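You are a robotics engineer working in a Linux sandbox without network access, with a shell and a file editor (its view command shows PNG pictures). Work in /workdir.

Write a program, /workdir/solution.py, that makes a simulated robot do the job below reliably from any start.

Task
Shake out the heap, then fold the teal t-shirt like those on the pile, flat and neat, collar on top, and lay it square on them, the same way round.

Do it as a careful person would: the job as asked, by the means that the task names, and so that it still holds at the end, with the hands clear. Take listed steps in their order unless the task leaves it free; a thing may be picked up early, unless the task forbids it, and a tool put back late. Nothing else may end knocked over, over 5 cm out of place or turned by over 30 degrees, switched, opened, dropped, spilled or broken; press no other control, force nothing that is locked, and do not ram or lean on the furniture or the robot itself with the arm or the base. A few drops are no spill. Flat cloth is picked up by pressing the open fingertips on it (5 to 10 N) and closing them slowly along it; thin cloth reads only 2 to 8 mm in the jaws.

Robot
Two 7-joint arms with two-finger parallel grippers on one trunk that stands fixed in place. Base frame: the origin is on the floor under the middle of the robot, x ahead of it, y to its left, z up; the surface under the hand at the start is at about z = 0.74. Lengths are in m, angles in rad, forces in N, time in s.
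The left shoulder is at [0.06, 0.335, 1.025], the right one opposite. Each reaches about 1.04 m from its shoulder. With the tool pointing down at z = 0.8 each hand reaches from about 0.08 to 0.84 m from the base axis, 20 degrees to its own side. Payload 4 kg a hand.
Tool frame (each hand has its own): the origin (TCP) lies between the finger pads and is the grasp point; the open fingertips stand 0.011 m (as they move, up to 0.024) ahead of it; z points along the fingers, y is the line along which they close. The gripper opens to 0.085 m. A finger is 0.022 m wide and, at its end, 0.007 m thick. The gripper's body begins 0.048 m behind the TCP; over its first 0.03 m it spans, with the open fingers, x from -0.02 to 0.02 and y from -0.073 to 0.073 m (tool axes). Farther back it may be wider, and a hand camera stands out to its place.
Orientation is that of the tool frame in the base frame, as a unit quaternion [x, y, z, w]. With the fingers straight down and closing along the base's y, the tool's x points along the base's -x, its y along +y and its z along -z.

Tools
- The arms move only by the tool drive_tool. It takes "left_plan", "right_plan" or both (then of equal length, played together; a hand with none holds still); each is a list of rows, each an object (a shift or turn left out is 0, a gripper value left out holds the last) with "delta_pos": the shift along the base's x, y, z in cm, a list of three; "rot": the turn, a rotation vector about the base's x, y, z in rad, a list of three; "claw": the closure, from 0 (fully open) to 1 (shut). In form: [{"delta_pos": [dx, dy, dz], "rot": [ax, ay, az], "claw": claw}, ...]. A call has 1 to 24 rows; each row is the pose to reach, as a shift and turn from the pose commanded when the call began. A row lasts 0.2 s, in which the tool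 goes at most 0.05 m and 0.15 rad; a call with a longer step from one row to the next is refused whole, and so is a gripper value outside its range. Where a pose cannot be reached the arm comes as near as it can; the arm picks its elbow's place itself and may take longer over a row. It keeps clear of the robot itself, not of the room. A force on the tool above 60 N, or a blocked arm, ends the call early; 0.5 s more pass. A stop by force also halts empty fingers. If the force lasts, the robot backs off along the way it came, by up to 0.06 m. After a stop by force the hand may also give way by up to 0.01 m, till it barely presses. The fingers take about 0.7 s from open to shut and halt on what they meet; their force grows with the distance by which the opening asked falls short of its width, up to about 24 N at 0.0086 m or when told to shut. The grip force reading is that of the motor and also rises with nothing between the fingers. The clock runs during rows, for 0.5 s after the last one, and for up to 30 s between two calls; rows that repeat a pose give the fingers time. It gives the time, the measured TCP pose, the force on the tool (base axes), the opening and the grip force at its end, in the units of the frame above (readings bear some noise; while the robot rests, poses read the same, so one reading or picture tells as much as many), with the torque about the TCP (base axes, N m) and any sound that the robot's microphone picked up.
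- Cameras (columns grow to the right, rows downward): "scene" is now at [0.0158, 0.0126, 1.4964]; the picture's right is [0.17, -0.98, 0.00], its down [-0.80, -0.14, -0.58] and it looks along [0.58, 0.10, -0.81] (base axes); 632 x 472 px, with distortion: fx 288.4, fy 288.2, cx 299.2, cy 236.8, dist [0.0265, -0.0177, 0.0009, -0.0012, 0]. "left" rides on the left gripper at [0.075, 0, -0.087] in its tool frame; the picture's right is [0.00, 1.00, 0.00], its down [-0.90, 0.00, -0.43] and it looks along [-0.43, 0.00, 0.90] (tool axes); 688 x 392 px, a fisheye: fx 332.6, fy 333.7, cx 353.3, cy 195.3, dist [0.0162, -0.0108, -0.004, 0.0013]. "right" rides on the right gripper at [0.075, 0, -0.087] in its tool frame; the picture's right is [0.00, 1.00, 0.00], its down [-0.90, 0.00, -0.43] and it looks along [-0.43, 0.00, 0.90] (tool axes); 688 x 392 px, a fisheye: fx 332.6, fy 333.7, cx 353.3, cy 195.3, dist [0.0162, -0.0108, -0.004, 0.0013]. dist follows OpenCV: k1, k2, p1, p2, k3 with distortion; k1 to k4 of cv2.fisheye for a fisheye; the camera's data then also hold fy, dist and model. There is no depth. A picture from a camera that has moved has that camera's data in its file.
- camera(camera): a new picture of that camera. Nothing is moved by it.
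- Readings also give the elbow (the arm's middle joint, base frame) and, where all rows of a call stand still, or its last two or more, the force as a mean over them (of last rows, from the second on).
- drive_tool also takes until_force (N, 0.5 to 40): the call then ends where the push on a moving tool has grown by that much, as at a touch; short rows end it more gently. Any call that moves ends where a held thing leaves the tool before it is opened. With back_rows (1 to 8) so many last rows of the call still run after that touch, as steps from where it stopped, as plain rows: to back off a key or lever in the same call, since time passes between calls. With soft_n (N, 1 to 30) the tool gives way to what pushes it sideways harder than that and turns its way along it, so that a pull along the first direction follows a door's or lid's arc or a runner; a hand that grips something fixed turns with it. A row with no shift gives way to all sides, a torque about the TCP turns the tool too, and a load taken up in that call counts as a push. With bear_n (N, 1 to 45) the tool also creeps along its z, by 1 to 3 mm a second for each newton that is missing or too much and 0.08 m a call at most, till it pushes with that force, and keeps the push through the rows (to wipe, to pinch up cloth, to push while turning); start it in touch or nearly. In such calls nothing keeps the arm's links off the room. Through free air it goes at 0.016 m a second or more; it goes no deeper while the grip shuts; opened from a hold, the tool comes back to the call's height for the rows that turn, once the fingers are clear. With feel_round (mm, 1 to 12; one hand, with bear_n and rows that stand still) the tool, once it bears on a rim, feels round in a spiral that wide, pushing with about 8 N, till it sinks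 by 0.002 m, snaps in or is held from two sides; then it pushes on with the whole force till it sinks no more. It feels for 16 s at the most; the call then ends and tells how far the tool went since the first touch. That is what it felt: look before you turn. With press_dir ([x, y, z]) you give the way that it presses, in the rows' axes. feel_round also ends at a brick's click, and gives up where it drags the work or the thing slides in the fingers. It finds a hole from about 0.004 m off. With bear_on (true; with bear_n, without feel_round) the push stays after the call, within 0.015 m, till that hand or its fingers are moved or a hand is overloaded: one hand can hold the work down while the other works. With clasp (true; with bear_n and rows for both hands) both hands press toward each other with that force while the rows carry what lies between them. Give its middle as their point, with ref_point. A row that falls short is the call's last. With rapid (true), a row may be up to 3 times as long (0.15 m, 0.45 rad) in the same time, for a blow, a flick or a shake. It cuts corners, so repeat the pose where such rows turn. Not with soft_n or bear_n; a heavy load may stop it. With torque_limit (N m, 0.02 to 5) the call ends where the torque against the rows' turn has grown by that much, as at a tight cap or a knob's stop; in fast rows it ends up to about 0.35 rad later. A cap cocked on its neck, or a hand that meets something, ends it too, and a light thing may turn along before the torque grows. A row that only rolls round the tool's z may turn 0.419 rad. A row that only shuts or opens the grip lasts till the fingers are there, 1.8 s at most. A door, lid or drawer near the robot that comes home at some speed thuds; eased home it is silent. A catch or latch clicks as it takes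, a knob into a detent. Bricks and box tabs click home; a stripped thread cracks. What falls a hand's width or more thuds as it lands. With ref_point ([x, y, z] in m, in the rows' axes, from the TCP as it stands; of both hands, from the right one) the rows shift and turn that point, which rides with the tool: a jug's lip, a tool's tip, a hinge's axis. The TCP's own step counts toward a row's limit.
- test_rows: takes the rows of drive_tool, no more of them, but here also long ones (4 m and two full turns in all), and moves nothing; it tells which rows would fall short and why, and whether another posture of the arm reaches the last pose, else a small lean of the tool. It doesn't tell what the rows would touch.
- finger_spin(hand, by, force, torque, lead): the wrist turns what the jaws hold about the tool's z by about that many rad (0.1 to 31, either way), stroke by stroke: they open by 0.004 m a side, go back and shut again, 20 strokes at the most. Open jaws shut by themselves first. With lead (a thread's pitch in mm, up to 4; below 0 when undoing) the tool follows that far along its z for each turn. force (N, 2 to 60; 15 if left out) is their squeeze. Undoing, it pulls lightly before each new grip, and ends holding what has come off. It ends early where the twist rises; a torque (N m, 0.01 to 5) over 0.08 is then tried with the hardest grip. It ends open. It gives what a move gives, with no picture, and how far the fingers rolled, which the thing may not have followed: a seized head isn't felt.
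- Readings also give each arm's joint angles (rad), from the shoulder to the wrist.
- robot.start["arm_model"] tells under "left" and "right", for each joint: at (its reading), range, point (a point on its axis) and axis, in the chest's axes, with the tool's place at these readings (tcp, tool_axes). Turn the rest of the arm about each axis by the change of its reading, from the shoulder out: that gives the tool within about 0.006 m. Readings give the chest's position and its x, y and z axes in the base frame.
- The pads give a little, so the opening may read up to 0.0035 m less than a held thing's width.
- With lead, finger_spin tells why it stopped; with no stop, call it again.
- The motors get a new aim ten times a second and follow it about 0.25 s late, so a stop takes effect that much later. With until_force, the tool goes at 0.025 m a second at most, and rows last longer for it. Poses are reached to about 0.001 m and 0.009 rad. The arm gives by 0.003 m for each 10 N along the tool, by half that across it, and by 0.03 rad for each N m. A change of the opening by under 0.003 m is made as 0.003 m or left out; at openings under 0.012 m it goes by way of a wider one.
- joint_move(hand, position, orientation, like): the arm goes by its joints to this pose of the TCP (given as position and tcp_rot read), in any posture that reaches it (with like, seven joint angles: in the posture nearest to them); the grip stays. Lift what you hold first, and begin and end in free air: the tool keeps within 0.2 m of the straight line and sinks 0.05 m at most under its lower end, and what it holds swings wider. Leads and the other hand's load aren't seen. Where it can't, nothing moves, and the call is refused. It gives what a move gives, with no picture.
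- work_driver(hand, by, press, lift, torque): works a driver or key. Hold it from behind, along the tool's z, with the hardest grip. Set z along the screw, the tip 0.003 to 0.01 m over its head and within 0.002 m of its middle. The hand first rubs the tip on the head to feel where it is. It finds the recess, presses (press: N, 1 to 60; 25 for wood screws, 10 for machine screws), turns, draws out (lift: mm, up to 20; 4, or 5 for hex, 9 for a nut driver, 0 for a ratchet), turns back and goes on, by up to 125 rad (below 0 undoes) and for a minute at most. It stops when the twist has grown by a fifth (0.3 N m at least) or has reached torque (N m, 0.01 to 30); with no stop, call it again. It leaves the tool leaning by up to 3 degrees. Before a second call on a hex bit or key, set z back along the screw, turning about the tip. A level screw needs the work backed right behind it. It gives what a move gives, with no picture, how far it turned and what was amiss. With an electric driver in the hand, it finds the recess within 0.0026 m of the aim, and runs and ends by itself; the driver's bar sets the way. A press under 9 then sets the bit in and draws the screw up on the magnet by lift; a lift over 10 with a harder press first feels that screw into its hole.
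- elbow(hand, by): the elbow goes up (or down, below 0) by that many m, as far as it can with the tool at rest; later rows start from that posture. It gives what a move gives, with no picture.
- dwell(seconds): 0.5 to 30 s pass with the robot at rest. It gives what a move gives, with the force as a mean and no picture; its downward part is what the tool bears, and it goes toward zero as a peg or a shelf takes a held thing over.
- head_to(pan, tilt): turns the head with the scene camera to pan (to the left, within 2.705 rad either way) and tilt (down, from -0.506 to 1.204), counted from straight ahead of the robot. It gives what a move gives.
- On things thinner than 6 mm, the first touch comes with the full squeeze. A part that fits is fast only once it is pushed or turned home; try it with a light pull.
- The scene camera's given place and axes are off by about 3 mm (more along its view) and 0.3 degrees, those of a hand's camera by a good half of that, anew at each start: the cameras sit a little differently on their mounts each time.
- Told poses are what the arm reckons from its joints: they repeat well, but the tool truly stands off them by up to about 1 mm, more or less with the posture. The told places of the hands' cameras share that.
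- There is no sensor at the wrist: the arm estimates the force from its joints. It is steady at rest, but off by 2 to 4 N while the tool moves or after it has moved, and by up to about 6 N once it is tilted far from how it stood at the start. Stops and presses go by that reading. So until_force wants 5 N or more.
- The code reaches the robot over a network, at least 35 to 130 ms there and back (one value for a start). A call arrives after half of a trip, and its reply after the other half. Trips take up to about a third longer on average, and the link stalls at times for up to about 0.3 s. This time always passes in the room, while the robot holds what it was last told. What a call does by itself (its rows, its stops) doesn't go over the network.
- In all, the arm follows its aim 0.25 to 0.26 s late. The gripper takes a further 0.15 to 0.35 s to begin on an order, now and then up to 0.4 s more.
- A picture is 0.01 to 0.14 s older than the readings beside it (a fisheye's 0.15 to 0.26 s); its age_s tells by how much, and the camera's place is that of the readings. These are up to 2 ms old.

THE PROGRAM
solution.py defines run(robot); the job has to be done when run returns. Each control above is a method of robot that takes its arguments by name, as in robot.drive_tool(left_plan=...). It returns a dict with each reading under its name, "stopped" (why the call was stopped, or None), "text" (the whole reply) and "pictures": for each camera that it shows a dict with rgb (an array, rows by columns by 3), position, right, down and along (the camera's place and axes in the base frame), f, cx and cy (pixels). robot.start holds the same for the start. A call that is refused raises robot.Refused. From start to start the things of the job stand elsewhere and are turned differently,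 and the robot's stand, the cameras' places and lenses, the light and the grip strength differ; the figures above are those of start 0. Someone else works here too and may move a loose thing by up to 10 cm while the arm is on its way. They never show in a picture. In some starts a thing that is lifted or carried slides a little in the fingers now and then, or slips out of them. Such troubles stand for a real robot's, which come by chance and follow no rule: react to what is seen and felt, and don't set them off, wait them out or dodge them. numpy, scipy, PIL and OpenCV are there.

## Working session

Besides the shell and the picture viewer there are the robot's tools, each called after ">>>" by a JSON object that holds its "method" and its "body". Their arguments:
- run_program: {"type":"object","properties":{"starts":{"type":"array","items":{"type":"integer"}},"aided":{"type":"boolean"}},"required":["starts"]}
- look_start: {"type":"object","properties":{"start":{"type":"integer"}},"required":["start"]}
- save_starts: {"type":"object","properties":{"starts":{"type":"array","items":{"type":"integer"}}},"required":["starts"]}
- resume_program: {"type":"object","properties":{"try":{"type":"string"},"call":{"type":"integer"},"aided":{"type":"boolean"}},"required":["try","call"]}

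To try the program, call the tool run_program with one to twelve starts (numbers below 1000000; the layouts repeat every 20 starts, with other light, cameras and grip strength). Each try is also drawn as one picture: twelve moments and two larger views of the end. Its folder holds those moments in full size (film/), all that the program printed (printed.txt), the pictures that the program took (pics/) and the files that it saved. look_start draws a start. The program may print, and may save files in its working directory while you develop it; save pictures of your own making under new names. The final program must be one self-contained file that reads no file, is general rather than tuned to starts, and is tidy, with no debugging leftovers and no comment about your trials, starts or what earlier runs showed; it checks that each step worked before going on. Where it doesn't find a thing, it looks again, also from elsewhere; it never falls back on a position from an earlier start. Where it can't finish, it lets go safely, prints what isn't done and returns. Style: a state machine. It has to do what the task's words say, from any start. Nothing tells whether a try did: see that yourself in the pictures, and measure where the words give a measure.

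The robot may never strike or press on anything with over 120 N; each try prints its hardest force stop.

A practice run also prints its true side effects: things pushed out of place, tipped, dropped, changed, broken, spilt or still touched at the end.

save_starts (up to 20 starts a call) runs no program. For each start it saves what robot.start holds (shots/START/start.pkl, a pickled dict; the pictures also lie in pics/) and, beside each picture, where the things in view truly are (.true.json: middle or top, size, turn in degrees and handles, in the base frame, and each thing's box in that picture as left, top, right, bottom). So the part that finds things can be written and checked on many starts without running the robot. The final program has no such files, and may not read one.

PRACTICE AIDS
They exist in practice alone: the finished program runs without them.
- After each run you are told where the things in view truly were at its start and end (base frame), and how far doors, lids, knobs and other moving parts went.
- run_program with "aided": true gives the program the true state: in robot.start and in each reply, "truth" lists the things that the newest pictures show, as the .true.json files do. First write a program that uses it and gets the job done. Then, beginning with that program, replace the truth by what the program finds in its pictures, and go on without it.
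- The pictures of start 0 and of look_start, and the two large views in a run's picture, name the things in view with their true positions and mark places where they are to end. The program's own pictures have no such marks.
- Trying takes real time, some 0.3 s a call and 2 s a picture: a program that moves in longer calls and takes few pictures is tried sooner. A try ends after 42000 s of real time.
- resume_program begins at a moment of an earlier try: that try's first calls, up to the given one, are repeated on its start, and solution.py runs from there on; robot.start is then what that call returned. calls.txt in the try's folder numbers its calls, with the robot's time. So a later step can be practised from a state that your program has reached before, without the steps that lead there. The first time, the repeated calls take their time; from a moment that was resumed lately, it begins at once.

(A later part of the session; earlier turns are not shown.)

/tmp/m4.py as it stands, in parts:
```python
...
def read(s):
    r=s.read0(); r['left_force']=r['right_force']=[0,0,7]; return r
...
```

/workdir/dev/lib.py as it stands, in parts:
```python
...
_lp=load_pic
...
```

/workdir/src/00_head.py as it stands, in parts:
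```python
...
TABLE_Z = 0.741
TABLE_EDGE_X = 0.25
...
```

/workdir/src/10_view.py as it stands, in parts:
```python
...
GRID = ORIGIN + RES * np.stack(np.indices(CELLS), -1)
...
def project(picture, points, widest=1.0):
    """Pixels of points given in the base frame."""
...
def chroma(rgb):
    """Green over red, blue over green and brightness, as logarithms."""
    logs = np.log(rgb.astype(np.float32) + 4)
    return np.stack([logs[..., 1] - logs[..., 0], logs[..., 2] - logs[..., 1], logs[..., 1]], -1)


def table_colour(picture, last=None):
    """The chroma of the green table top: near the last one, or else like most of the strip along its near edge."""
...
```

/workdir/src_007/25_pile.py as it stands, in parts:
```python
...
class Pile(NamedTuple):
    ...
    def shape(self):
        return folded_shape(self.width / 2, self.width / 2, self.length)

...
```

```bash
cd /workdir && cat src/50_job.py; cat /tmp/t1.py; cat /tmp/t2.py
```

```text
# ---------------------------------------------------------------- the job

EYE_Z = TABLE_Z + 0.5
WORK_MIDDLE = np.array([0.48, 0.09])
HANDY = Frame(np.array([0.29, 0.0]), np.radians(20))   # a lie at which the two arms keep out of each other's way
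PACKAGE_SPAN = 0.124                                   # between the hands on the folded shirt
PACKAGE_HANG = 0.225                                   # a height from which it hangs free
TAPER = 0.012                                          # the hem is folded narrower: it spreads while it hangs
PRINT_SHIFT = np.array([0.016, 0.006])                 # from its print to that of the pile, with their edges flush
MOST_STEPS, MOST_TROUBLES, MOST_LAYINGS = 120, 14, 3


class State(enum.Enum):
    SURVEY = enum.auto()
    EXAMINE = enum.auto()
    DRAW_OUT = enum.auto()
    SHAKE_OUT = enum.auto()
    LAY_OUT = enum.auto()
    FOLD_SIDE = enum.auto()
    FOLD_HEM = enum.auto()
    STACK = enum.auto()
    CHECK = enum.auto()
    RECOVER = enum.auto()
    GIVE_UP = enum.auto()
    DONE = enum.auto()


NEXT_FOLD = (State.FOLD_SIDE, State.FOLD_SIDE, State.FOLD_HEM, State.STACK)
HANDLING = (State.DRAW_OUT, State.SHAKE_OUT, State.LAY_OUT, *NEXT_FOLD)


def folding_place(free):
    """The frame nearest to the handy one in which the flat shirt has room all round."""
    room = ndimage.distance_transform_edt(free) * RES
    rim = np.linspace(PATTERN, np.roll(PATTERN, 1, 0), 8).reshape(-1, 2)
    wanted = np.where(rim[:, 0] < 0.05, 0.028, 0.045)

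    def cost(frame):
        cramped = np.maximum(wanted - sample(room, frame.place(rim), 1), 0).max()
        return 4 * cramped + np.linalg.norm(frame.origin - HANDY.origin) + 0.3 * abs(frame.angle - HANDY.angle)

    shifts = np.arange(-0.06, 0.061, 0.01)
    return min((Frame(HANDY.origin + shift, HANDY.angle + turn) for shift in itertools.product(shifts, shifts)
                for turn in (-0.1, -0.05, 0, 0.05, 0.1)), key=cost)


class Job:
    """The state machine. Each state is a method that returns the next state."""

    def __init__(self, robot):
        self.arms = Folder(robot)
        self.pile = None
        self.place = None                     # where the shirt is folded
        self.sight = self.mask = None         # the newest look at the shirt, and its silhouette there
        self.lie = self.frame = None
        self.on_pile = False
        self.shaken = False
        self.folds = {}
        self.layings = 0
        self.troubles = []
        self.setbacks = 0                     # troubles since the last step with the shirt that went through

    # ------------------------------------------------------------ looking

    def look_over(self, x, y):
        self.arms.part()
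        return self.arms.look_from({hand: np.array([x, y + 0.13 * SIDE[hand], EYE_Z]) for hand in HANDS})

    def look_at_pile(self, middle):
        """The picture from straight above, and the height of the print that lies on top (or None)."""
        self.arms.aim_cameras({hand: np.array([0.6, 0.13 * SIDE[hand], EYE_Z - 0.1]) for hand in HANDS})
        eye = np.r_[middle - (0.02, 0), TABLE_Z + 0.38]
        pictures = self.arms.look_from({"right": eye, "left": eye + (-0.04, 0.26, 0.04)})
        return pictures[0], print_height(pictures, middle)

    def measure_pile(self, middle):
        """Tells whether the pile stands near this place."""
        picture, top = self.look_at_pile(middle)
        sight = top and Sight([picture], top)
        pile = sight and print_frame(sight, middle) and folded_shirt(sight)
        self.pile = pile or self.pile
        return bool(pile)

    def pile_has_moved(self):
        footprint = self.pile.footprint()
        bare = self.sight.everywhere([view.masks["bare"] for view in self.sight.views])
        return area(footprint & morph(bare, cv2.MORPH_OPEN, 0.004)) > 0.1 * area(footprint)

    def follow_pile(self):
        """A glance of the scene camera while the hands are full. Tells whether the pile has been moved."""
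        frame = print_frame(Sight([self.arms.picture("scene")], self.pile.top), self.pile.middle())
        if not frame or np.linalg.norm(frame.place(PRINT_BODY) - self.pile.frame.place(PRINT_BODY)) < 0.025:
            return False
        self.pile = self.pile._replace(frame=frame)
        return True

    def see_shirt(self, pictures):
        """Finds the shirt on the table and tells whether all of it is in view."""
        self.sight, self.on_pile = Sight(pictures, TABLE_Z + 0.004 + 0.002 * len(self.folds)), False
        parts = [part for part in blobs(self.sight.cloth & ~grow(self.pile.footprint(), 0.016), 0.008)
                 if TABLE_EDGE_X < centroid(part)[0] < FAR_X]
        self.mask = ndimage.binary_fill_holes(parts[0]) if parts else None
        return bool(parts) and not (grow(self.mask, 0.006) & ~self.sight.seen).any()

    def find_shirt(self):
        pictures = []
        for x, y in ((0.45, 0.08), (0.66, 0.02), (0.38, 0.2)):
            pictures += self.look_over(x, y)
            if self.see_shirt(pictures):
                return

    def ready_to_fold(self):
        """Whether the shirt lies face down at its place with the folds made so far; finds its frame."""
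        self.frame = align(self.mask, folded_shape(**self.folds), (self.frame if self.folds else self.place).angle)
        in_place = (np.linalg.norm(self.frame.origin - self.place.origin) < 0.04
                    and abs(wrap(self.frame.angle - self.place.angle)) < 0.15)
        return ((self.folds or in_place) and area(self.sight.anywhere("orange") & self.mask) < 0.0003
                and lies_flat(self.mask, self.frame, self.folds))

    def free_tips(self):
        """The pointed ends of the shirt that lie on the table, clear of the pile: position and outward direction."""
        on_table = self.mask & (GRID[..., 0] > TABLE_EDGE_X + 0.005)
        spread = (self.lie or self.arms.let_go_at) and on_table.any()
        tips = corners(on_table, 18) if spread else flat_tips(self.sight, self.mask)
        beside_pile = grow(self.pile.footprint(), 0.03)
        return [tip[:2] for tip in tips if tip[0][0] < FAR_X and not sample(beside_pile, tip[0])[0]]

    def just_held(self, tip):
        return any(np.linalg.norm(tip[0] - place) < 0.07 for place in self.arms.let_go_at)

    def free_end(self, point, within):
        """The tip at which this end of the pattern lies alone, or None."""
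        for tip in sorted(self.free_tips(), key=lambda tip: np.linalg.norm(tip[0] - self.lie.place(point)))[:1]:
            distance = np.linalg.norm(tip[0] - self.lie.place(point))
            if (distance < within and self.lie.depth(point) < 0.005) or (distance < 0.09 and self.just_held(tip)):
                return tip
        return None

    def hem_is_free(self):
        """Whether both corners of the hem lie alone, and far enough apart for a hand at each."""
        apart = np.linalg.norm(np.subtract(*self.lie.place(HEM_CORNERS)))
        return apart > 0.2 and all(self.lie.depth(corner) < 0.005 and self.free_end(corner, 0.04)
                                   for corner in HEM_CORNERS)

    def open_ends(self):
        """Pairs of ends of a recognised shirt that lie alone; held by these, it hangs with its hem free."""
        sleeves, hem = ([self.free_end(point, 0.06) for point in points] for points in (SLEEVE_TIPS, HEM_CORNERS))
        return [pair for pair in (sleeves, *zip(sleeves, hem)) if all(pair)]

    def far_ends(self):
        """Pairs of tips, the farthest apart first, but not the pair that was last held."""
        pairs = [pair for pair in itertools.combinations(self.free_tips(), 2) if not all(map(self.just_held, pair))]
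        return sorted(pairs, key=lambda pair: -np.linalg.norm(pair[0][0] - pair[1][0]))

    # ------------------------------------------------------------ moves that several states share

    def grasp(self, grips, clear=0.025):
        """Pinches the cloth, unless a look from close by shows that it has been moved."""
        self.arms.hover(grips, clear)
        view = View(self.arms.picture(next(iter(grips))), self.sight.z)
        inner = morph(self.mask, cv2.MORPH_ERODE, 0.008)
        if area(inner & view.masks["bare"]) > 0.001 + 0.15 * area(inner & view.masks["teal"]):
            raise Trouble("the shirt has been moved")
        self.arms.pinch(grips)

    def trail_sideways(self, hold):
        """Lays the shirt down across the robot's front, where either hand can take either end of it."""
        end, way = np.array([max(0.28 + hold.span / 2, 0.46), 0.24]), np.array([0.0, 1.0])
        start = end - 0.40 * way
        self.arms.move(hold.ways(*((start + (WORK_MIDDLE - start) * (1 - share), TABLE_Z + HANG - 0.03 * share,
                                    -share * np.pi / 2) for share in np.linspace(0, 1, 5)[1:])))
        self.arms.trail(hold, end, -np.pi / 2, way, HANG - 0.03, 0.40, last=(0, -0.45))

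    def trail_alone(self, hand):
        """Draws the shirt that one hand holds out in a line across the robot's front."""
        self.arms.park(HANDS[1 - HANDS.index(hand)])
        hold, top, way = Hold(0.0, {hand: 0.0}), TABLE_Z + 0.47, np.array([0.0, SIDE[hand]])
        end, lean = np.array([0.43, 0.06]) + 0.2 * way, (0.3, 0.3)
        self.arms.move(hold.ways((self.arms.pose(hand).xy, TABLE_Z + 0.3), (WORK_MIDDLE, top, 0.0, lean),
                                 (end - 0.42 * way, top, 0.0, lean)))
        self.arms.trail(hold, end, 0.0, way, 0.44, 0.42, first=lean)
        self.folds = {}

    # ------------------------------------------------------------ states

    def survey(self):
        """Finds and measures the pile."""
        self.arms.go_home()
        self.place = None
        pictures = self.look_over(0.44, 0.03)
        for x, y in ((0.66, 0.0), (0.55, -0.12), (0.6, 0.22)):
            pictures = pictures[-2:] + self.look_over(x, y)
            pile = folded_shirt(Sight(pictures, TABLE_Z + 0.035))
            if pile and self.measure_pile(pile.middle()):
                return State.EXAMINE
        raise Trouble("the pile is nowhere to be seen")

    def examine(self):
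        """Looks how the shirt lies and picks the next step."""
        self.find_shirt()
        if self.pile_has_moved():
            return State.SURVEY
        if self.mask is None:
            self.troubles.append("the shirt isn't on the table")
            return State.CHECK
        if self.place is None:
            bare = morph(self.sight.anywhere("bare"), cv2.MORPH_OPEN, 0.01)
            self.place = folding_place((bare | grow(self.mask, 0.02) | ~self.sight.seen) & ~self.pile.footprint())
        if self.setbacks > 2:
            return State.DRAW_OUT
        go_on = self.shaken and self.setbacks < 2
        while self.folds and not self.ready_to_fold():
            self.folds.popitem()
        if self.folds or (go_on and self.ready_to_fold()):
            return NEXT_FOLD[len(self.folds)]
        self.lie = recognise(self.mask)
        if self.lie.match < 0.85:
            self.lie = None
        elif go_on and self.hem_is_free():
            return State.LAY_OUT
        return State.SHAKE_OUT

    def draw_out(self):
        """One hand takes the shirt by an end, or else from above, and draws it out over the table."""
        tips = [] if self.on_pile or self.setbacks > 3 else self.free_tips()
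        tips = [tip for tip in tips if not self.just_held(tip)]
        if tips:
            point, outward = max(tips, key=lambda tip: np.linalg.norm(tip[0] - centroid(self.mask)))
            grip = tip_grip(point, outward, 0.0)
        else:
            thickness = ndimage.distance_transform_edt(self.mask)
            point = GRID[np.unravel_index(thickness.argmax(), CELLS)] + 0.02 * heading(2.4 * len(self.troubles))
            grip = Grip(Pose(point, (self.pile.top if self.on_pile else TABLE_Z) + 0.025, 0.0, gap=0.05), point)
        hand, other = HANDS if point[1] > WORK_MIDDLE[1] else HANDS[::-1]
        self.arms.park(other)
        self.grasp({hand: grip}, clear=0.1)
        self.trail_alone(hand)
        return State.EXAMINE

    def shake_out(self):
        """Lifts the shirt by two ends, pulls it taut, shakes it and trails it onto the table."""
        pairs = self.open_ends() if self.lie else []
        if not pairs:
            self.see_shirt(self.sight.pictures + self.look_over(0.66, 0.02))
            pairs = [] if self.mask is None else self.far_ends()
        if not pairs or np.linalg.norm(pairs[0][0][0] - pairs[0][1][0]) < 0.18:
            return State.EXAMINE if self.mask is None else State.DRAW_OUT
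        ends = dict(zip(HANDS, sorted(pairs[0], key=lambda tip: -tip[0][1])))
        self.grasp({hand: tip_grip(*tip, 0.9 * SIDE[hand]) for hand, tip in ends.items()}, clear=0.1)
        now = self.arms.poses()
        left, right = now["left"].xy, now["right"].xy
        hold, top = Hold(np.linalg.norm(left - right), CAMERAS_OUT), TABLE_Z + HANG
        halfway = hold.poses((left + right) / 4 + WORK_MIDDLE / 2, TABLE_Z + 0.2, facing_of(left, right) / 2)
        self.arms.move(in_turn({hand: pose.but(z=pose.z + 0.05) for hand, pose in now.items()},
                               {hand: pose.but(turn=(now[hand].turn + CAMERAS_OUT[hand]) / 2)
                                for hand, pose in halfway.items()}, hold.poses(WORK_MIDDLE, top)))
        hold = self.arms.stretch(hold, WORK_MIDDLE, top, most=0.49)
        self.arms.shake(hold, WORK_MIDDLE, top)
        self.shaken = True
        self.trail_sideways(hold)
        return State.EXAMINE

    def lay_out(self):
        """Takes the hem by its corners and lays the shirt out face down, collar toward the robot."""
        ends = []
        for corner in HEM_CORNERS:
            inside = corner - 0.025 * np.sign(corner)
            down, out = (self.lie.direction(inside, way) for way in ((1, 0), (0, np.sign(corner[1]))))
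            point = snap(self.mask, self.lie.place(corner), down + out)
            if point is None:
                self.lie = None
                return State.SHAKE_OUT
            ends.append((point, down, out))
        if face_up(self.sight, self.mask, self.lie):
            ends.reverse()
        right_way = abs(facing_of(ends[0][0], ends[1][0])) < np.radians(110)
        if not right_way:
            ends.reverse()
        facing = facing_of(ends[0][0], ends[1][0])
        grips, turns = {}, {}
        for hand, (point, down, out) in zip(HANDS, ends):
            grips[hand] = upright_grip(point - 0.009 * out, -down, 0.5 * SIDE[hand] if abs(facing) < 0.7 else 0.0)
            turns[hand] = CAMERAS_OUT[hand] * np.sign(heading(grips[hand].start.turn) @ out)
        self.grasp(grips)
        hold, top = Hold(0.27, turns), TABLE_Z + HANG
        middle = (grips["left"].end + grips["right"].end) / 2
        goal = self.place.angle if right_way else 0.0
        self.arms.move(hold.ways((middle, TABLE_Z + 0.08, facing), (middle, TABLE_Z + 0.18, (facing + goal) / 2),
                                 (WORK_MIDDLE, top, goal)))
        if not right_way:
            self.trail_sideways(hold)
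            return State.EXAMINE
        way, end = heading(goal), self.place.place((LENGTH - 0.016, 0))
        run = (end[0] - 0.205) / way[0]
        self.arms.move(hold.ways((end - (run - 0.1) * way, top, goal, (-0.15, -0.15)),
                                 (end - run * way, top, goal, (-0.25, -0.25))))
        self.arms.move(hold.ways((end - run * way, TABLE_Z + 0.34, goal, (-0.25, -0.25))))
        self.arms.trail(hold, end, goal, way, 0.34, run, first=(-0.2, -0.2))
        return State.EXAMINE

    def fold_side(self):
        """Folds one side in, by its sleeve and its corner of the hem."""
        name = "right" if self.folds else "left"
        frame, side, half = self.frame, SIDE[name], self.pile.width / 2 - 0.001
        out = side * axes(frame.angle)[1]
        hem = edge(self.mask, frame, (1, 0), *sorted((0.09 * side, 0.13 * side)))
        corner = frame.place((hem - 0.012, side * edge(self.mask, frame, (0, side), hem - 0.035, hem - 0.01)))
        sleeve = snap(self.mask, frame.place((0.1, 0.2 * side)), out, 0.06)
        if sleeve is None:
            raise Trouble("a sleeve is hidden")
        grips = {"left": upright_grip(corner, -out, 0.0), "right": upright_grip(sleeve - 0.003 * out, -out, 0.0)}
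        creases = {"left": half + 0.001 - TAPER, "right": half + 0.001}
        self.grasp(grips)
        self.folds[name] = half
        self.arms.fold_over({hand: frame.place(frame.local(grip.end) * (1, -1) + (0, 2 * side * creases[hand]))
                             for hand, grip in grips.items()}, TABLE_Z + 0.014, lean=0.3)
        return State.EXAMINE

    def fold_hem(self):
        """Folds the hem up to the shoulders."""
        frame, across = self.frame, {hand: SIDE[hand] * PACKAGE_SPAN / 2 for hand in HANDS}
        hem = edge(self.mask, frame, (1, 0), -0.07, 0.07)
        self.grasp({hand: upright_grip(frame.place((hem, across[hand])), -heading(frame.angle), CAMERAS_OUT[hand],
                                       TABLE_Z + 0.008) for hand in HANDS})
        self.folds["length"] = self.pile.length + 0.004
        self.arms.fold_over({hand: frame.place((0.034, across[hand])) for hand in HANDS}, TABLE_Z + 0.022, lean=0.0)
        return State.EXAMINE

    def stacking_way(self):
        """The hold, facing and two ends of the way on which the package is trailed onto the pile.

        The right hand rolls as far as the wall demands, and the left one far enough to leave it room.
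        """
        facing = wrap(self.pile.frame.angle - np.pi)
        ends = self.pile.frame.place([(-0.015, 0), (self.pile.length - 0.022, 0)])
        for roll in np.arange(0, 0.47, 0.02):
            hold = Hold(PACKAGE_SPAN, CAMERAS_OUT, (max(0.54, roll + 0.1), roll))
            poses = [hold.poses(*self.arms.station(hold, end, self.pile.top + height, facing, 0.3))["right"]
                     for end in ends for height in (0.16, PACKAGE_HANG)]
            if all(min(pose.eye()[1] - 0.062, pose.behind(WRIST)[1] - 0.07) > WALL_Y for pose in poses):
                break
        return hold, facing, *ends

    def stack(self):
        """Lifts the package by its folded end and trails it onto the pile, which turns it print up."""
        if not self.measure_pile(self.pile.middle()):
            return State.SURVEY
        arms, frame, top, high = self.arms, self.frame, self.pile.top, self.pile.top + PACKAGE_HANG
        hold, facing, start, end = self.stacking_way()
        fold = frame.place((edge(self.mask, frame, (1, 0), -0.05, 0.05), 0))
        self.grasp({hand: edge_grip(pose, -heading(frame.angle), depth=0.025)
                    for hand, pose in hold.poses(fold, TABLE_Z + 0.02, frame.angle, (-0.1, -0.1)).items()})
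        arms.move(hold.ways((frame.place((0.14, 0)), TABLE_Z + 0.1, frame.angle),
                            (frame.place((0.1, 0)), high, frame.angle)))
        arms.move(hold.ways(*(arms.station(hold, point, high, facing) for point in (self.pile.middle(), start))))
        if self.follow_pile():
            hold, facing, start, end = self.stacking_way()
            arms.move(hold.ways(arms.station(hold, start, high, facing)))
        back = -heading(facing)
        arms.move(hold.ways(arms.station(hold, start, top + 0.16, facing)))
        arms.move(hold.ways(arms.station(hold, start + 0.05 * back, top + 0.135, facing, 0.2),
                            arms.station(hold, end - 0.06 * back, top + 0.055, facing, 0.3),
                            arms.station(hold, end, top + 0.035, facing, 0.3)))
        arms.release(HANDS, back)
        self.layings += 1
        return State.CHECK

    def check(self):
        """Looks whether the shirt lies smooth and square on the pile, print up; if not, it is done anew."""
        pile = self.pile
        picture, top = self.look_at_pile(pile.middle())
        self.sight = Sight([picture], pile.top + 0.015)
        parts = [part for part in blobs(self.sight.cloth, 0.02) if (part & pile.footprint()).any()]
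        if not parts:
            return State.SURVEY
        self.mask, self.on_pile = parts[0], True
        untouched = top is not None and abs(top - pile.top) < 0.007
        if untouched or area(self.mask & ~grow(pile.footprint(), 0.016)) > 0.015:
            return State.EXAMINE
        frame = top and print_frame(Sight([picture], top), pile.middle())
        if frame and len(self.folds) == 3:
            offset = np.abs(pile.frame.local(frame.place(PRINT_BODY + PRINT_SHIFT)) - PRINT_BODY).max()
            turn = abs(wrap(frame.angle - pile.frame.angle))
            if offset < 0.022 and turn < 0.16 and pile.overhang(self.mask) < 0.021:
                return State.DONE
        return State.DRAW_OUT if self.layings < MOST_LAYINGS else State.GIVE_UP

    def put_down(self):
        """Lays down whatever the hands still hold, and opens them."""
        lifted = [hand for hand in HANDS if hand in self.arms.holding and self.arms.pose(hand).z > TABLE_Z + 0.1]
        self.arms.release([hand for hand in HANDS if hand not in lifted[-1:]])
        if lifted:
            self.trail_alone(lifted[-1])

    def recover(self):
        self.put_down()
        return State.EXAMINE if self.pile else State.SURVEY

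    def give_up(self):
        """Says what isn't done, lets go and lifts the hands clear."""
        stages = ("shaken out", "folded", "laid neat and square on the pile")
        undone = stages[0 if not self.shaken else 1 if len(self.folds) < 3 else 2:]
        reason = self.troubles[-1] if len(self.troubles) >= MOST_TROUBLES else "trying again didn't help"
        print(f"Not done: the shirt isn't {' nor '.join(undone)} ({reason}).")
        for step in (self.put_down, lambda: self.arms.release(HANDS), lambda: self.look_over(0.45, 0.08)):
            try:
                step()
            except Trouble as trouble:
                print(f"While letting go: {trouble}.")
        return State.DONE

    def run(self):
        state, steps = State.SURVEY, 0
        while state is not State.DONE:
            steps += 1
            if len(self.troubles) >= MOST_TROUBLES or (steps > MOST_STEPS and state is not State.CHECK):
                state = State.GIVE_UP
            try:
                last, state = state, getattr(self, state.name.lower())()
                if last in HANDLING and state not in HANDLING:
                    self.setbacks = 0
            except Trouble as trouble:
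                self.troubles.append(str(trouble))
                self.setbacks += 1
                state = State.RECOVER


def run(robot):
    Job(robot).run()
exec(open('/workdir/dev/lib.py').read())
ns={}
for f in ('00_head','10_view'): exec(open(f'/workdir/src_014/{f}.py').read(),ns)
old=ns['table_colour']
bad=0;n=0;worst=[]
for r in sorted(glob.glob('/workdir/runs/0[012][0-9]_*')):
    last={}; first={}
    fs=sorted(glob.glob(r+'/pics/*.png'),key=lambda f:int(f.split('/')[-1].split('_')[0]))
    if not any(r.split('/')[-1].startswith(k) for k in ('009','013','014','022')): continue
    for f in fs[3:60]:
        cam=f.split('_')[-1][:-4]; p=_lp(f)
        if p['position'][2]<=TABLE_Z+0.3 and cam in last: continue
        last[cam]=table_colour(p,last.get(cam)); first.setdefault(cam,last[cam]); n+=1
        try: o=old(p)
        except Exception: o=np.zeros(3)
        d=np.linalg.norm((o-last[cam])[:2]); drift=np.linalg.norm((first[cam]-last[cam])[:2]); worst.append(drift)
        if d>0.03 or drift>0.04:
            bad+=1
            if bad<14 or 'start315' not in r: print(f[14:],'old',o,'new',last[cam],'drift %.3f'%drift)
print(n,bad,max(worst))
D=[]
for f in sorted(glob.glob('/workdir/shots/*/pics/*scene.png')):
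    p=_lp(f); a,b=old(p),table_colour(p); D.append(np.linalg.norm((a-b)[:2]))
    if D[-1]>0.03: print(f,a,b)
print(len(D),max(D))
import json,types
exec(open('/workdir/dev/lib.py').read())
P=json.load(open('/workdir/dev/piles.json')); rng=np.random.default_rng(int(sys.argv[1]))
def evaluate(r,gains):
    fs=sorted(glob.glob(r+'/pics/*.png'))[3:]; last={}; pics=[]
    for f in fs:
        cam=f.split('_')[-1][:-4]; p=dict(load_pic(f)); p['rgb']=np.clip(p['rgb']*gains[cam],0,255).astype(np.uint8); p['cam']=cam
        if p['position'][2]>TABLE_Z+0.3 or cam not in last: last[cam]=table_colour(p,last.get(cam))
        p['table']=last[cam]; pics.append(p)
    out={}; x,y,a=P[str(int(r.split('start')[1])%20)]
    pile=folded_shirt(Sight(pics[:4],TABLE_Z+0.035)); out['rough']=pile and np.linalg.norm(pile.middle()-(x,y))
    top=print_height(pics[4:6],np.array([x,y])); s=top and Sight(pics[4:5],top); pile=s and print_frame(s,np.array([x,y])) and folded_shirt(s)
    out['pile']=pile and (np.linalg.norm(pile.middle()-(x,y)),pile.width,pile.length,pile.top)
    if not pile: return out
    looks=[pics[i:i+2] for i in range(6,len(pics)-1) if pics[i]['cam']=='left' and pics[i+1]['cam']=='right' and abs(pics[i]['position'][0]-0.45)<0.012 and pics[i]['position'][2]>1.2]
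    job=Job.__new__(Job); job.pile=pile; job.folds={}; job.arms=types.SimpleNamespace(let_go_at=[]); job.place=HANDY; job.lie=None
    F=[{},{'left':0.083},{'left':0.083,'right':0.083},{'left':0.083,'right':0.083,'length':0.192}]; ok=[]
    for k,l in enumerate(looks[-4:]):
        job.folds=F[k]; job.see_shirt(l); job.frame=HANDY; ok.append(bool(job.ready_to_fold()) and not job.pile_has_moved())
    job.folds={}; job.see_shirt(looks[-5]); job.lie=recognise(job.mask); ok.append(job.lie.match>0.85 and job.hem_is_free())
    top=print_height(pics[-2:],pile.middle()); s=Sight(pics[-2:-1],pile.top+0.015); m=[b for b in blobs(s.cloth,0.02) if (b&pile.footprint()).any()]
    ok.append(bool(top and print_frame(Sight(pics[-2:-1],top),pile.middle())) and bool(m) and pile.overhang(m[0])<0.021)
    out['ok']=ok; out['casts']=[np.round(last[c][:2],2).tolist()+[round(float(last[c][2]),1)] for c in HANDS]; return out
for r in sorted(glob.glob('/workdir/runs/014_*')):
    if r[-3:] in ('207','211'): continue
    g={c:np.exp(rng.uniform(-0.12,0.12,3)*(1,0,1)+rng.uniform(-0.22,0.15)) for c in ('left','right','scene')}
    o=evaluate(r,g); print(r[-3:],'OK ' if o.get('ok') and all(o['ok']) else 'BAD',np.array(o['pile'] or 0),[int(b) for b in o.get('ok',[])],o.get('casts') or g)
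```

```bash
cd /workdir && cat dev/lib.py; cat dev/tail.py; cat dev/x6.py; cat dev/judge.py; ls runs | tail -40; nproc
```

```text
import sys,glob; sys.path.insert(0,'/workdir/dev')
from geo import load_pic,save
for _f in sorted(glob.glob('/workdir/src/[0-7]*.py')): exec(compile(open(_f).read(),_f,'exec'))
np.set_printoptions(precision=3,suppress=True,linewidth=180)
def show(rgb,masks=(),polys=(),pts=(),box=(0.22,0.88,-0.45,0.42),sc=1.0,text=''):
    im=cv2.resize(rgb,None,fx=2,fy=2,interpolation=cv2.INTER_CUBIC)
    cols=[(255,0,0),(0,0,255),(255,0,255),(255,255,0),(0,0,0),(255,255,255)]
    px=lambda P:np.round((np.asarray(P)-ORIGIN)[...,::-1]/RES*2+0.5).astype(np.int32)
    for k,m in enumerate(masks):
        c,_=cv2.findContours(cv2.resize(m.astype(np.uint8),None,fx=2,fy=2,interpolation=cv2.INTER_NEAREST),cv2.RETR_LIST,cv2.CHAIN_APPROX_NONE); cv2.drawContours(im,c,-1,cols[k%6],1)
    for k,p in enumerate(polys):
        if len(p): cv2.polylines(im,[px(p)],True,cols[(k+len(masks))%6],1)
    for p in pts: cv2.circle(im,tuple(int(v) for v in px(p)),4,(255,0,0),-1)
    a=px([box[0],box[2]]); b=px([box[1],box[3]])
    im=np.ascontiguousarray(im[a[1]:b[1],a[0]:b[0]][::-1,::-1])
    if sc!=1: im=cv2.resize(im,None,fx=sc,fy=sc,interpolation=cv2.INTER_AREA if sc<1 else cv2.INTER_CUBIC)
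    for k,t in enumerate(text.split('\n')): cv2.putText(im,t,(3,13+14*k),0,0.42,(255,255,255),3); cv2.putText(im,t,(3,13+14*k),0,0.42,(0,0,0),1)
    return im
def sheet(ims,cols,out='/workdir/pics/a.png'):
    H=max(i.shape[0] for i in ims); W=max(i.shape[1] for i in ims)
    S=np.zeros((H*((len(ims)+cols-1)//cols),W*cols,3),np.uint8)
    for k,im in enumerate(ims): S[k//cols*H:k//cols*H+im.shape[0],k%cols*W:k%cols*W+im.shape[1]]=im
    save(out,S)
def blend(s):
    w=np.array([v.seen*(1e-3+np.exp(-np.linalg.norm(GRID-v.eye[:2],axis=-1)**2/0.01)) for v in s.views])[...,None]
    return ((w*np.array([v.rgb for v in s.views])).sum(0)/(w.sum(0)+1e-9)).astype(np.uint8)

_lp=load_pic
def load_pic(f):
    p=_lp(f)
    if p['model']=='fisheye' and 'tool_rot' not in p:
        C=np.array([p['right'],p['down'],p['along']]).T; T=np.array([[0,1,0],[-0.9018,0,-0.4321],[-0.4321,0,0.9018]]).T
        R=Rotation.from_matrix(C@T.T); p['tool_rot']=R.as_quat(); p['tool_position']=p['position']-R.apply([0.075,0,-0.087])
    try: p['table']=table_colour(p)
    except Trouble: p['table']=np.array([0.12,-0.17,5.0])
    return p


# ================================================================ development tail
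import os, re, time, pickle, traceback
np.set_printoptions(precision=3, suppress=True, linewidth=220)
T0 = time.time()
def log(*a):
    with open('log.txt', 'a') as f: print(*a, file=f)
def startno():
    return int(re.search(r'start(\d+)', os.getcwd()).group(1))
class Spy:
    def __init__(s, robot): s.r = robot; s.start = robot.start; s.Refused = robot.Refused; s.n = 0; s.tr = None
    def __getattr__(s, name):
        def call(**kw):
            rep = getattr(s.r, name)(**kw)
            if name != 'camera':
                s.n += 1
                who = [f.name for f in traceback.extract_stack() if f.name not in ('call', 'drive', 'move', '<module>')][-1]
                log('#%d %s/%s t=%.1f' % (s.n, who, name[:5], rep['time']), *['%s p%s F%s o%.4f g%.0f ey%.2f j7 %.1f' % (h[0].upper(), np.array(rep[h+'_position']), np.round(rep[h+'_force']), rep[h+'_opening'], rep[h+'_gripper_force'], rep[h+'_elbow'][1], rep[h+'_joint angles'][6]) for h in HANDS], 'real %.0f' % (time.time() - T0))
                if rep['stopped']: log('   !! stopped', rep['stopped'][:150])
                for l in rep['text'].split('\n'):
                    if any(k in l for k in ('short', 'leant', 'sound', 'heard', 'posture')): log('   !!', l[:200])
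            for t in rep.get('truth', []) or []:
                if isinstance(t, dict) and t['name'].startswith('teal'):
                    line = '    truth own %s neck %s top %s open %s centre %s corners %s' % tuple(t.get(k) for k in ('own_corners', 'neck', 'top_z', 'lies_open', 'centre', 'corners'))
                    if line != s.tr: log(line); s.tr = line
            return rep
        return call
def snapshot(job, tag):
    if job.sight is None: return log('== %s' % tag, job.pile)
    job.count = getattr(job, 'count', 0) + 1
    keep = {k: getattr(job, k) for k in ('pile', 'place', 'frame', 'shaken', 'folds')}
    log('== %s' % tag, keep, 'lie', None if job.lie is None else (job.lie.values, round(job.lie.match, 3)))
    pickle.dump({'pictures': job.sight.pictures, 'mask': job.mask, 'frame': None if job.frame is None else tuple(job.frame), 'lie': None if job.lie is None else job.lie.values, 'tag': tag,
                 'pile': job.pile and (tuple(job.pile.frame), *job.pile[1:]), 'place': job.place and tuple(job.place), 'folds': dict(job.folds), 'z': job.sight.z}, open('s%02d.pkl' % job.count, 'wb'))
def traced(name):
    inner = getattr(Job, name)
    def outer(self):
        try:
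            out = inner(self); log('-> ', out.name); return out
        except Trouble as e:
            log('TROUBLE in', name, e); raise
        finally:
            snapshot(self, 'after ' + name)
    setattr(Job, name, outer)
def trace():
    for st in State:
        if hasattr(Job, st.name.lower()): traced(st.name.lower())
def watch(*names):
    for name in names:
        def wrap_(inner):
            def outer(self, *a, **k):
                out = inner(self, *a, **k); self.robot.camera(camera='scene'); return out
            return outer
        setattr(Folder, name, wrap_(getattr(Folder, name)))
MOST_STEPS = 52
MESS = {301: 'top', 302: 'top', 303: 'tip', 308: 'tip', 306: 'drop', 310: 'drop', 312: 'drop', 315: 'one', 313: 'one', 317: 'one', 319: 'redo', 309: 'redo'}
def side_views(job):
    arms, pile = job.arms, job.pile
    m = pile.middle()
    try:
        arms.move({'left': [Pose(np.array([0.5, 0.15]), 1.0, 0.0, gap=OPEN)]})
        arms.move({'right': [Pose(np.array([0.36, -0.3]), pile.top + 0.18, 0.0, gap=OPEN)]})
        d = unit((0.3, -1))
        p = Pose(m - 0.15 * d, pile.top + 0.04, bearing(d), d * 1.05, OPEN)
        arms.move({'left': [p.but(z=p.z + 0.1, lean=p.lean / 2), p]}); arms.picture('left')
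    except Trouble as e:
        log('side view', e)
_snapshot = snapshot
def snapshot(job, tag):
    _snapshot(job, tag)
    if job.sight is not None: pickle.dump(job.arms.let_go_at, open('g%02d.pkl' % job.count, 'wb'))
_pinch = Folder.pinch
def pinch(self, grips):
    log('   grips', {h: np.round(g.end, 3).tolist() for h, g in grips.items()}); return _pinch(self, grips)
Folder.pinch = pinch
def once(cls, name, make):
    inner = getattr(cls, name)
    def outer(self, *a, **k):
        setattr(cls, name, inner); log('MESS', name); return make(inner, self, *a, **k)
    setattr(cls, name, outer)
def let_go(arms, hands):
    arms.drive([{h: arms.pose(h).but(gap=0.04) for h in hands}] * 5); arms.check_grips()
def run(robot):
    trace(); kind = MESS.get(startno(), ['top', 'tip', 'drop', 'one', 'none'][startno() // 20 % 5]); log('mess', kind)
    job = Job(Spy(robot))
    def top(inner, job):
        job.setbacks = 4; return job.draw_out()
    if kind == 'top': once(Job, 'shake_out', top)
    if kind == 'tip': once(Job, 'shake_out', lambda inner, job: job.draw_out())
    if kind == 'drop': once(Folder, 'shake', lambda inner, arms, *a: let_go(arms, HANDS))
    if kind == 'one':
        once(Job, 'lay_out', lambda inner, job: (once(Folder, 'trail', lambda inner, arms, *a, **k: let_go(arms, [HANDS[startno() // 2 % 2]])), inner(job))[1])
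    if kind == 'redo': once(Job, 'check', lambda inner, job: (inner(job), State.DRAW_OUT)[1])
    try:
        job.run()
        log('troubles', job.troubles)
        if job.layings: log('overhang', job.pile.overhang(job.mask)); side_views(job)
    except Exception:
        log(traceback.format_exc())
import sys,glob,json
exec(open('/workdir/dev/lib.py').read())
P=json.load(open('/workdir/dev/piles.json'))
ims=[]
for r in sys.argv[1:]:
    n=int(r.split('start')[1]); x,y,a=P[str(n%20)]
    fr=Frame(np.array([x,y])+0.0995*heading(a),a+np.pi); pile=Pile(fr,0.18,0.199,0.781)
    pics=[load_pic(sorted(glob.glob(f'/workdir/runs/{r}/pics/*_{c}.png'))[-1]) for c in ('right','left')]
    s=Sight(pics[:1],0.797); m=[b for b in blobs(s.cloth,0.02) if (b&pile.footprint()).any()][0]
    L=fr.local(GRID[m])-(0.0995,0); lo,hi=L.min(0),L.max(0)
    (c,wh,ang)=cv2.minAreaRect((GRID[m]*1000).astype(np.float32))
    core=morph(m,cv2.MORPH_OPEN,0.025); k=np.array([[edge(m,fr,w,*b)] for w,b in (((-1,0),(-.07,.07)),((1,0),(-.07,.07)),((0,-1),(.03,.17)),((0,1),(.03,.17)))])[:,0]
    Q=fr.local(GRID[m]); stick=max((-Q[:,0]).max()-k[0],Q[:,0].max()-k[1],(-Q[:,1]).max()-k[2],Q[:,1].max()-k[3])
    top=print_height(pics,np.array([x,y])); pf=top and print_frame(Sight(pics[:1],top),np.array([x,y]))
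    t='size %.1f x %.1f edges %s\nout %.1f fill %.2f turn %.0f'%(100*(hi-lo)[1],100*(hi-lo)[0],np.round(100*np.r_[-lo-(0.0995,0.09),hi-(0.0995,0.09)],1),100*stick,area(m)/(wh[0]*wh[1]*1e-6),np.degrees(wrap(pf.angle-fr.angle)) if pf else np.nan)
    print(r,t.replace('\n',' '))
    rect=fr.place([(0,-.09),(0,.09),(.199,.09),(.199,-.09)])
    ims.append(show(s.views[0].rgb,polys=[rect],box=(x-0.16,x+0.16,y-0.16,y+0.16),text=r+'\n'+t))
    px=project(pics[1],np.array([[x,y,0.78]]))[0].astype(int); im=np.pad(pics[1]['rgb'],((100,100),(100,100),(0,0)))[px[1]+20:px[1]+180,px[0]+20:px[0]+180]
    ims.append(cv2.resize(im,(320,320),interpolation=cv2.INTER_CUBIC))
sheet(ims,6)
013_start110
013_start112
013_start119
013_start121
013_start122
013_start123
013_start129
013_start135
013_start137
014_start200
014_start204
014_start205
014_start207
014_start208
014_start209
014_start211
014_start212
014_start213
014_start214
014_start216
014_start218
015_start205
016_start205
017_start205
018_start205
019_start205
020_start205
021_start205
022_start301
022_start302
022_start303
022_start306
022_start308
022_start309
022_start310
022_start312
022_start313
022_start315
022_start317
022_start319
2
```

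```bash
cd /workdir && cat > /tmp/t3.py <<'EOF'
exec(open('/workdir/dev/lib.py').read())
# for the first picture of each camera, and scene pictures in mid-run: how many near-strip samples, and the green margin
rows=[]
for r in sorted(glob.glob('/workdir/runs/014_*')+glob.glob('/workdir/runs/022_*')+glob.glob('/workdir/runs/013_*')):
    fs=sorted(glob.glob(r+'/pics/*.png'),key=lambda f:int(f.split('/')[-1].split('_')[0]))
    seen=set(); out=[]
    for i,f in enumerate(fs):
        cam=f.split('_')[-1][:-4]
        if i<3 and cam!='scene': continue
        key=cam if i>=3 else 'scene0'
        if key in seen: continue
        seen.add(key); p=_lp(f)
        places = GRID[60:330:3, 50:510:3]
        pixels = project(p, np.dstack([places, np.full(places.shape[:2], TABLE_Z)]))
        rgb = cv2.remap(cv2.blur(p["rgb"], (3, 3)), pixels, None, cv2.INTER_LINEAR)
        tones = chroma(rgb)
        near=(places[..., 0] < TABLE_EDGE_X + 0.18)
        green = (rgb[..., 1] > 70) & (rgb[..., 1] < 250) & (tones[..., 0] - tones[..., 1] > 0.17)
        try: c=table_colour(p)
        except Exception: c=np.zeros(3)
        out.append('%s n=%4d m=%.2f G=%3d'%(key,(green&near).sum(),c[0]-c[1],np.exp(c[2])-4))
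    print(r[14:],' | '.join(out))
EOF
python /tmp/t3.py
```

```text
013_start104 scene0 n=4466 m=0.24 G=158 | left n=3930 m=0.25 G=174 | right n=3957 m=0.27 G=174 | scene n=3888 m=0.26 G=128
013_start106 scene0 n=4466 m=0.35 G=135 | left n=3953 m=0.30 G=158 | right n=3958 m=0.32 G=166 | scene n=4241 m=0.36 G=128
013_start107 scene0 n=4466 m=0.27 G=142 | left n=3953 m=0.26 G=153 | right n=3909 m=0.25 G=167 | scene n=3722 m=0.27 G=137
013_start110 scene0 n=4466 m=0.31 G=153 | left n=3922 m=0.30 G=128 | right n=3920 m=0.26 G=163 | scene n=4274 m=0.31 G=153
013_start112 scene0 n=4466 m=0.31 G=151 | left n=3874 m=0.30 G=149 | right n=3867 m=0.30 G=159 | scene n=4170 m=0.31 G=149
013_start119 scene0 n=4466 m=0.32 G=144 | left n=3961 m=0.27 G=163 | right n=3900 m=0.27 G=153 | scene n=4334 m=0.32 G=135
013_start121 scene0 n=4466 m=0.30 G=151 | left n=3948 m=0.31 G=163 | right n=3906 m=0.27 G=164 | scene n=3976 m=0.33 G=124
013_start122 scene0 n=4466 m=0.36 G=130 | left n=3901 m=0.34 G=149 | right n=3856 m=0.33 G=142 | scene n=4242 m=0.36 G=128
013_start123 scene0 n=4466 m=0.28 G=117 | left n=3876 m=0.25 G=159 | right n=3898 m=0.30 G=167 | scene n=3639 m=0.30 G=100
013_start129 scene0 n=4466 m=0.35 G=166 | left n=3910 m=0.30 G=147 | right n=3953 m=0.29 G=169 | scene n=4323 m=0.35 G=166
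013_start135 scene0 n=4466 m=0.29 G=132 | left n=3922 m=0.26 G=143 | right n=3951 m=0.24 G=145 | scene n=4259 m=0.29 G=132
013_start137 scene0 n=4466 m=0.35 G=135 | left n=4038 m=0.32 G=140 | right n=3924 m=0.29 G=149 | scene n=4033 m=0.35 G=134
014_start200 scene0 n=4466 m=0.29 G=142 | left n=3901 m=0.29 G=152 | right n=3866 m=0.25 G=153 | scene n=4089 m=0.30 G=130
014_start204 scene0 n=4466 m=0.32 G=153 | left n=3936 m=0.29 G=143 | right n=3861 m=0.30 G=110 | scene n=3981 m=0.32 G=152
014_start205 scene0 n=4466 m=0.31 G=153 | left n=3890 m=0.29 G=159 | right n=3925 m=0.26 G=158 | scene n=4210 m=0.31 G=153
014_start207 scene0 n=4181 m=0.31 G= 86 | left n=3897 m=0.30 G=169 | right n=3974 m=0.26 G=161 | scene n=3103 m=0.33 G= 81
014_start208 scene0 n=4466 m=0.34 G=167 | left n=3916 m=0.34 G=170 | right n=3909 m=0.32 G=161 | scene n=4044 m=0.34 G=167
014_start209 scene0 n=4466 m=0.29 G=149 | left n=3884 m=0.30 G=167 | right n=3917 m=0.28 G=147 | scene n=4299 m=0.30 G=130
014_start211 scene0 n=4466 m=0.28 G=126 | left n=3933 m=0.26 G=153 | right n=3848 m=0.22 G=177 | scene n=4391 m=0.28 G=133
014_start212 scene0 n=4466 m=0.34 G=141 | left n=3848 m=0.32 G=149 | right n=3973 m=0.29 G=149 | scene n=4244 m=0.34 G=135
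014_start213 scene0 n=4466 m=0.26 G=189 | left n=3875 m=0.27 G=138 | right n=3907 m=0.25 G=146 | scene n=4072 m=0.27 G=177
014_start214 scene0 n=4466 m=0.30 G=155 | left n=3878 m=0.24 G=163 | right n=4013 m=0.29 G=176 | scene n=4195 m=0.31 G=147
014_start216 scene0 n=4466 m=0.29 G=149 | left n=3930 m=0.29 G=170 | right n=3976 m=0.28 G=173 | scene n=4118 m=0.31 G=123
014_start218 scene0 n=4466 m=0.31 G=167 | left n=3911 m=0.29 G=169 | right n=3914 m=0.29 G=140 | scene n=4296 m=0.33 G=143
022_start301 scene0 n=4466 m=0.35 G=145 | left n=3968 m=0.33 G=152 | right n=3924 m=0.32 G=172 | scene n=3900 m=0.35 G=144
022_start302 scene0 n=4466 m=0.28 G=149 | left n=3878 m=0.25 G=158 | right n=3883 m=0.25 G=144 | scene n=4283 m=0.29 G=142
022_start303 scene0 n=4466 m=0.29 G=169 | left n=3928 m=0.26 G=159 | right n=4031 m=0.28 G=176 | scene n=3927 m=0.30 G=156
022_start306 scene0 n=4466 m=0.34 G=141 | left n=3867 m=0.30 G=141 | right n=3955 m=0.30 G=127 | scene n=4371 m=0.34 G=139
022_start308 scene0 n=4466 m=0.27 G=167 | left n=3935 m=0.30 G=151 | right n=3948 m=0.28 G=178 | scene n=4051 m=0.29 G=139
022_start309 scene0 n=4466 m=0.31 G=132 | left n=3887 m=0.25 G=163 | right n=3955 m=0.27 G=170 | scene n=4209 m=0.31 G=135
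022_start310 scene0 n=4466 m=0.33 G=143 | left n=3847 m=0.33 G=146 | right n=3960 m=0.28 G=159 | scene n=4214 m=0.34 G=137
022_start312 scene0 n=4466 m=0.32 G=146 | left n=3974 m=0.31 G=183 | right n=3927 m=0.31 G=149 | scene n=4172 m=0.32 G=146
022_start313 scene0 n=4466 m=0.29 G=155 | left n=3996 m=0.30 G=175 | right n=3834 m=0.31 G=156
022_start315 scene0 n=4466 m=0.32 G=158 | left n=3878 m=0.29 G=144 | right n=3937 m=0.33 G=161
022_start317 scene0 n=4466 m=0.29 G=152 | left n=3947 m=0.31 G=146 | right n=3968 m=0.29 G=174
022_start319 scene0 n=4466 m=0.30 G=155 | left n=3931 m=0.30 G=152 | right n=3941 m=0.25 G=159 | scene n=4345 m=0.32 G=131
```

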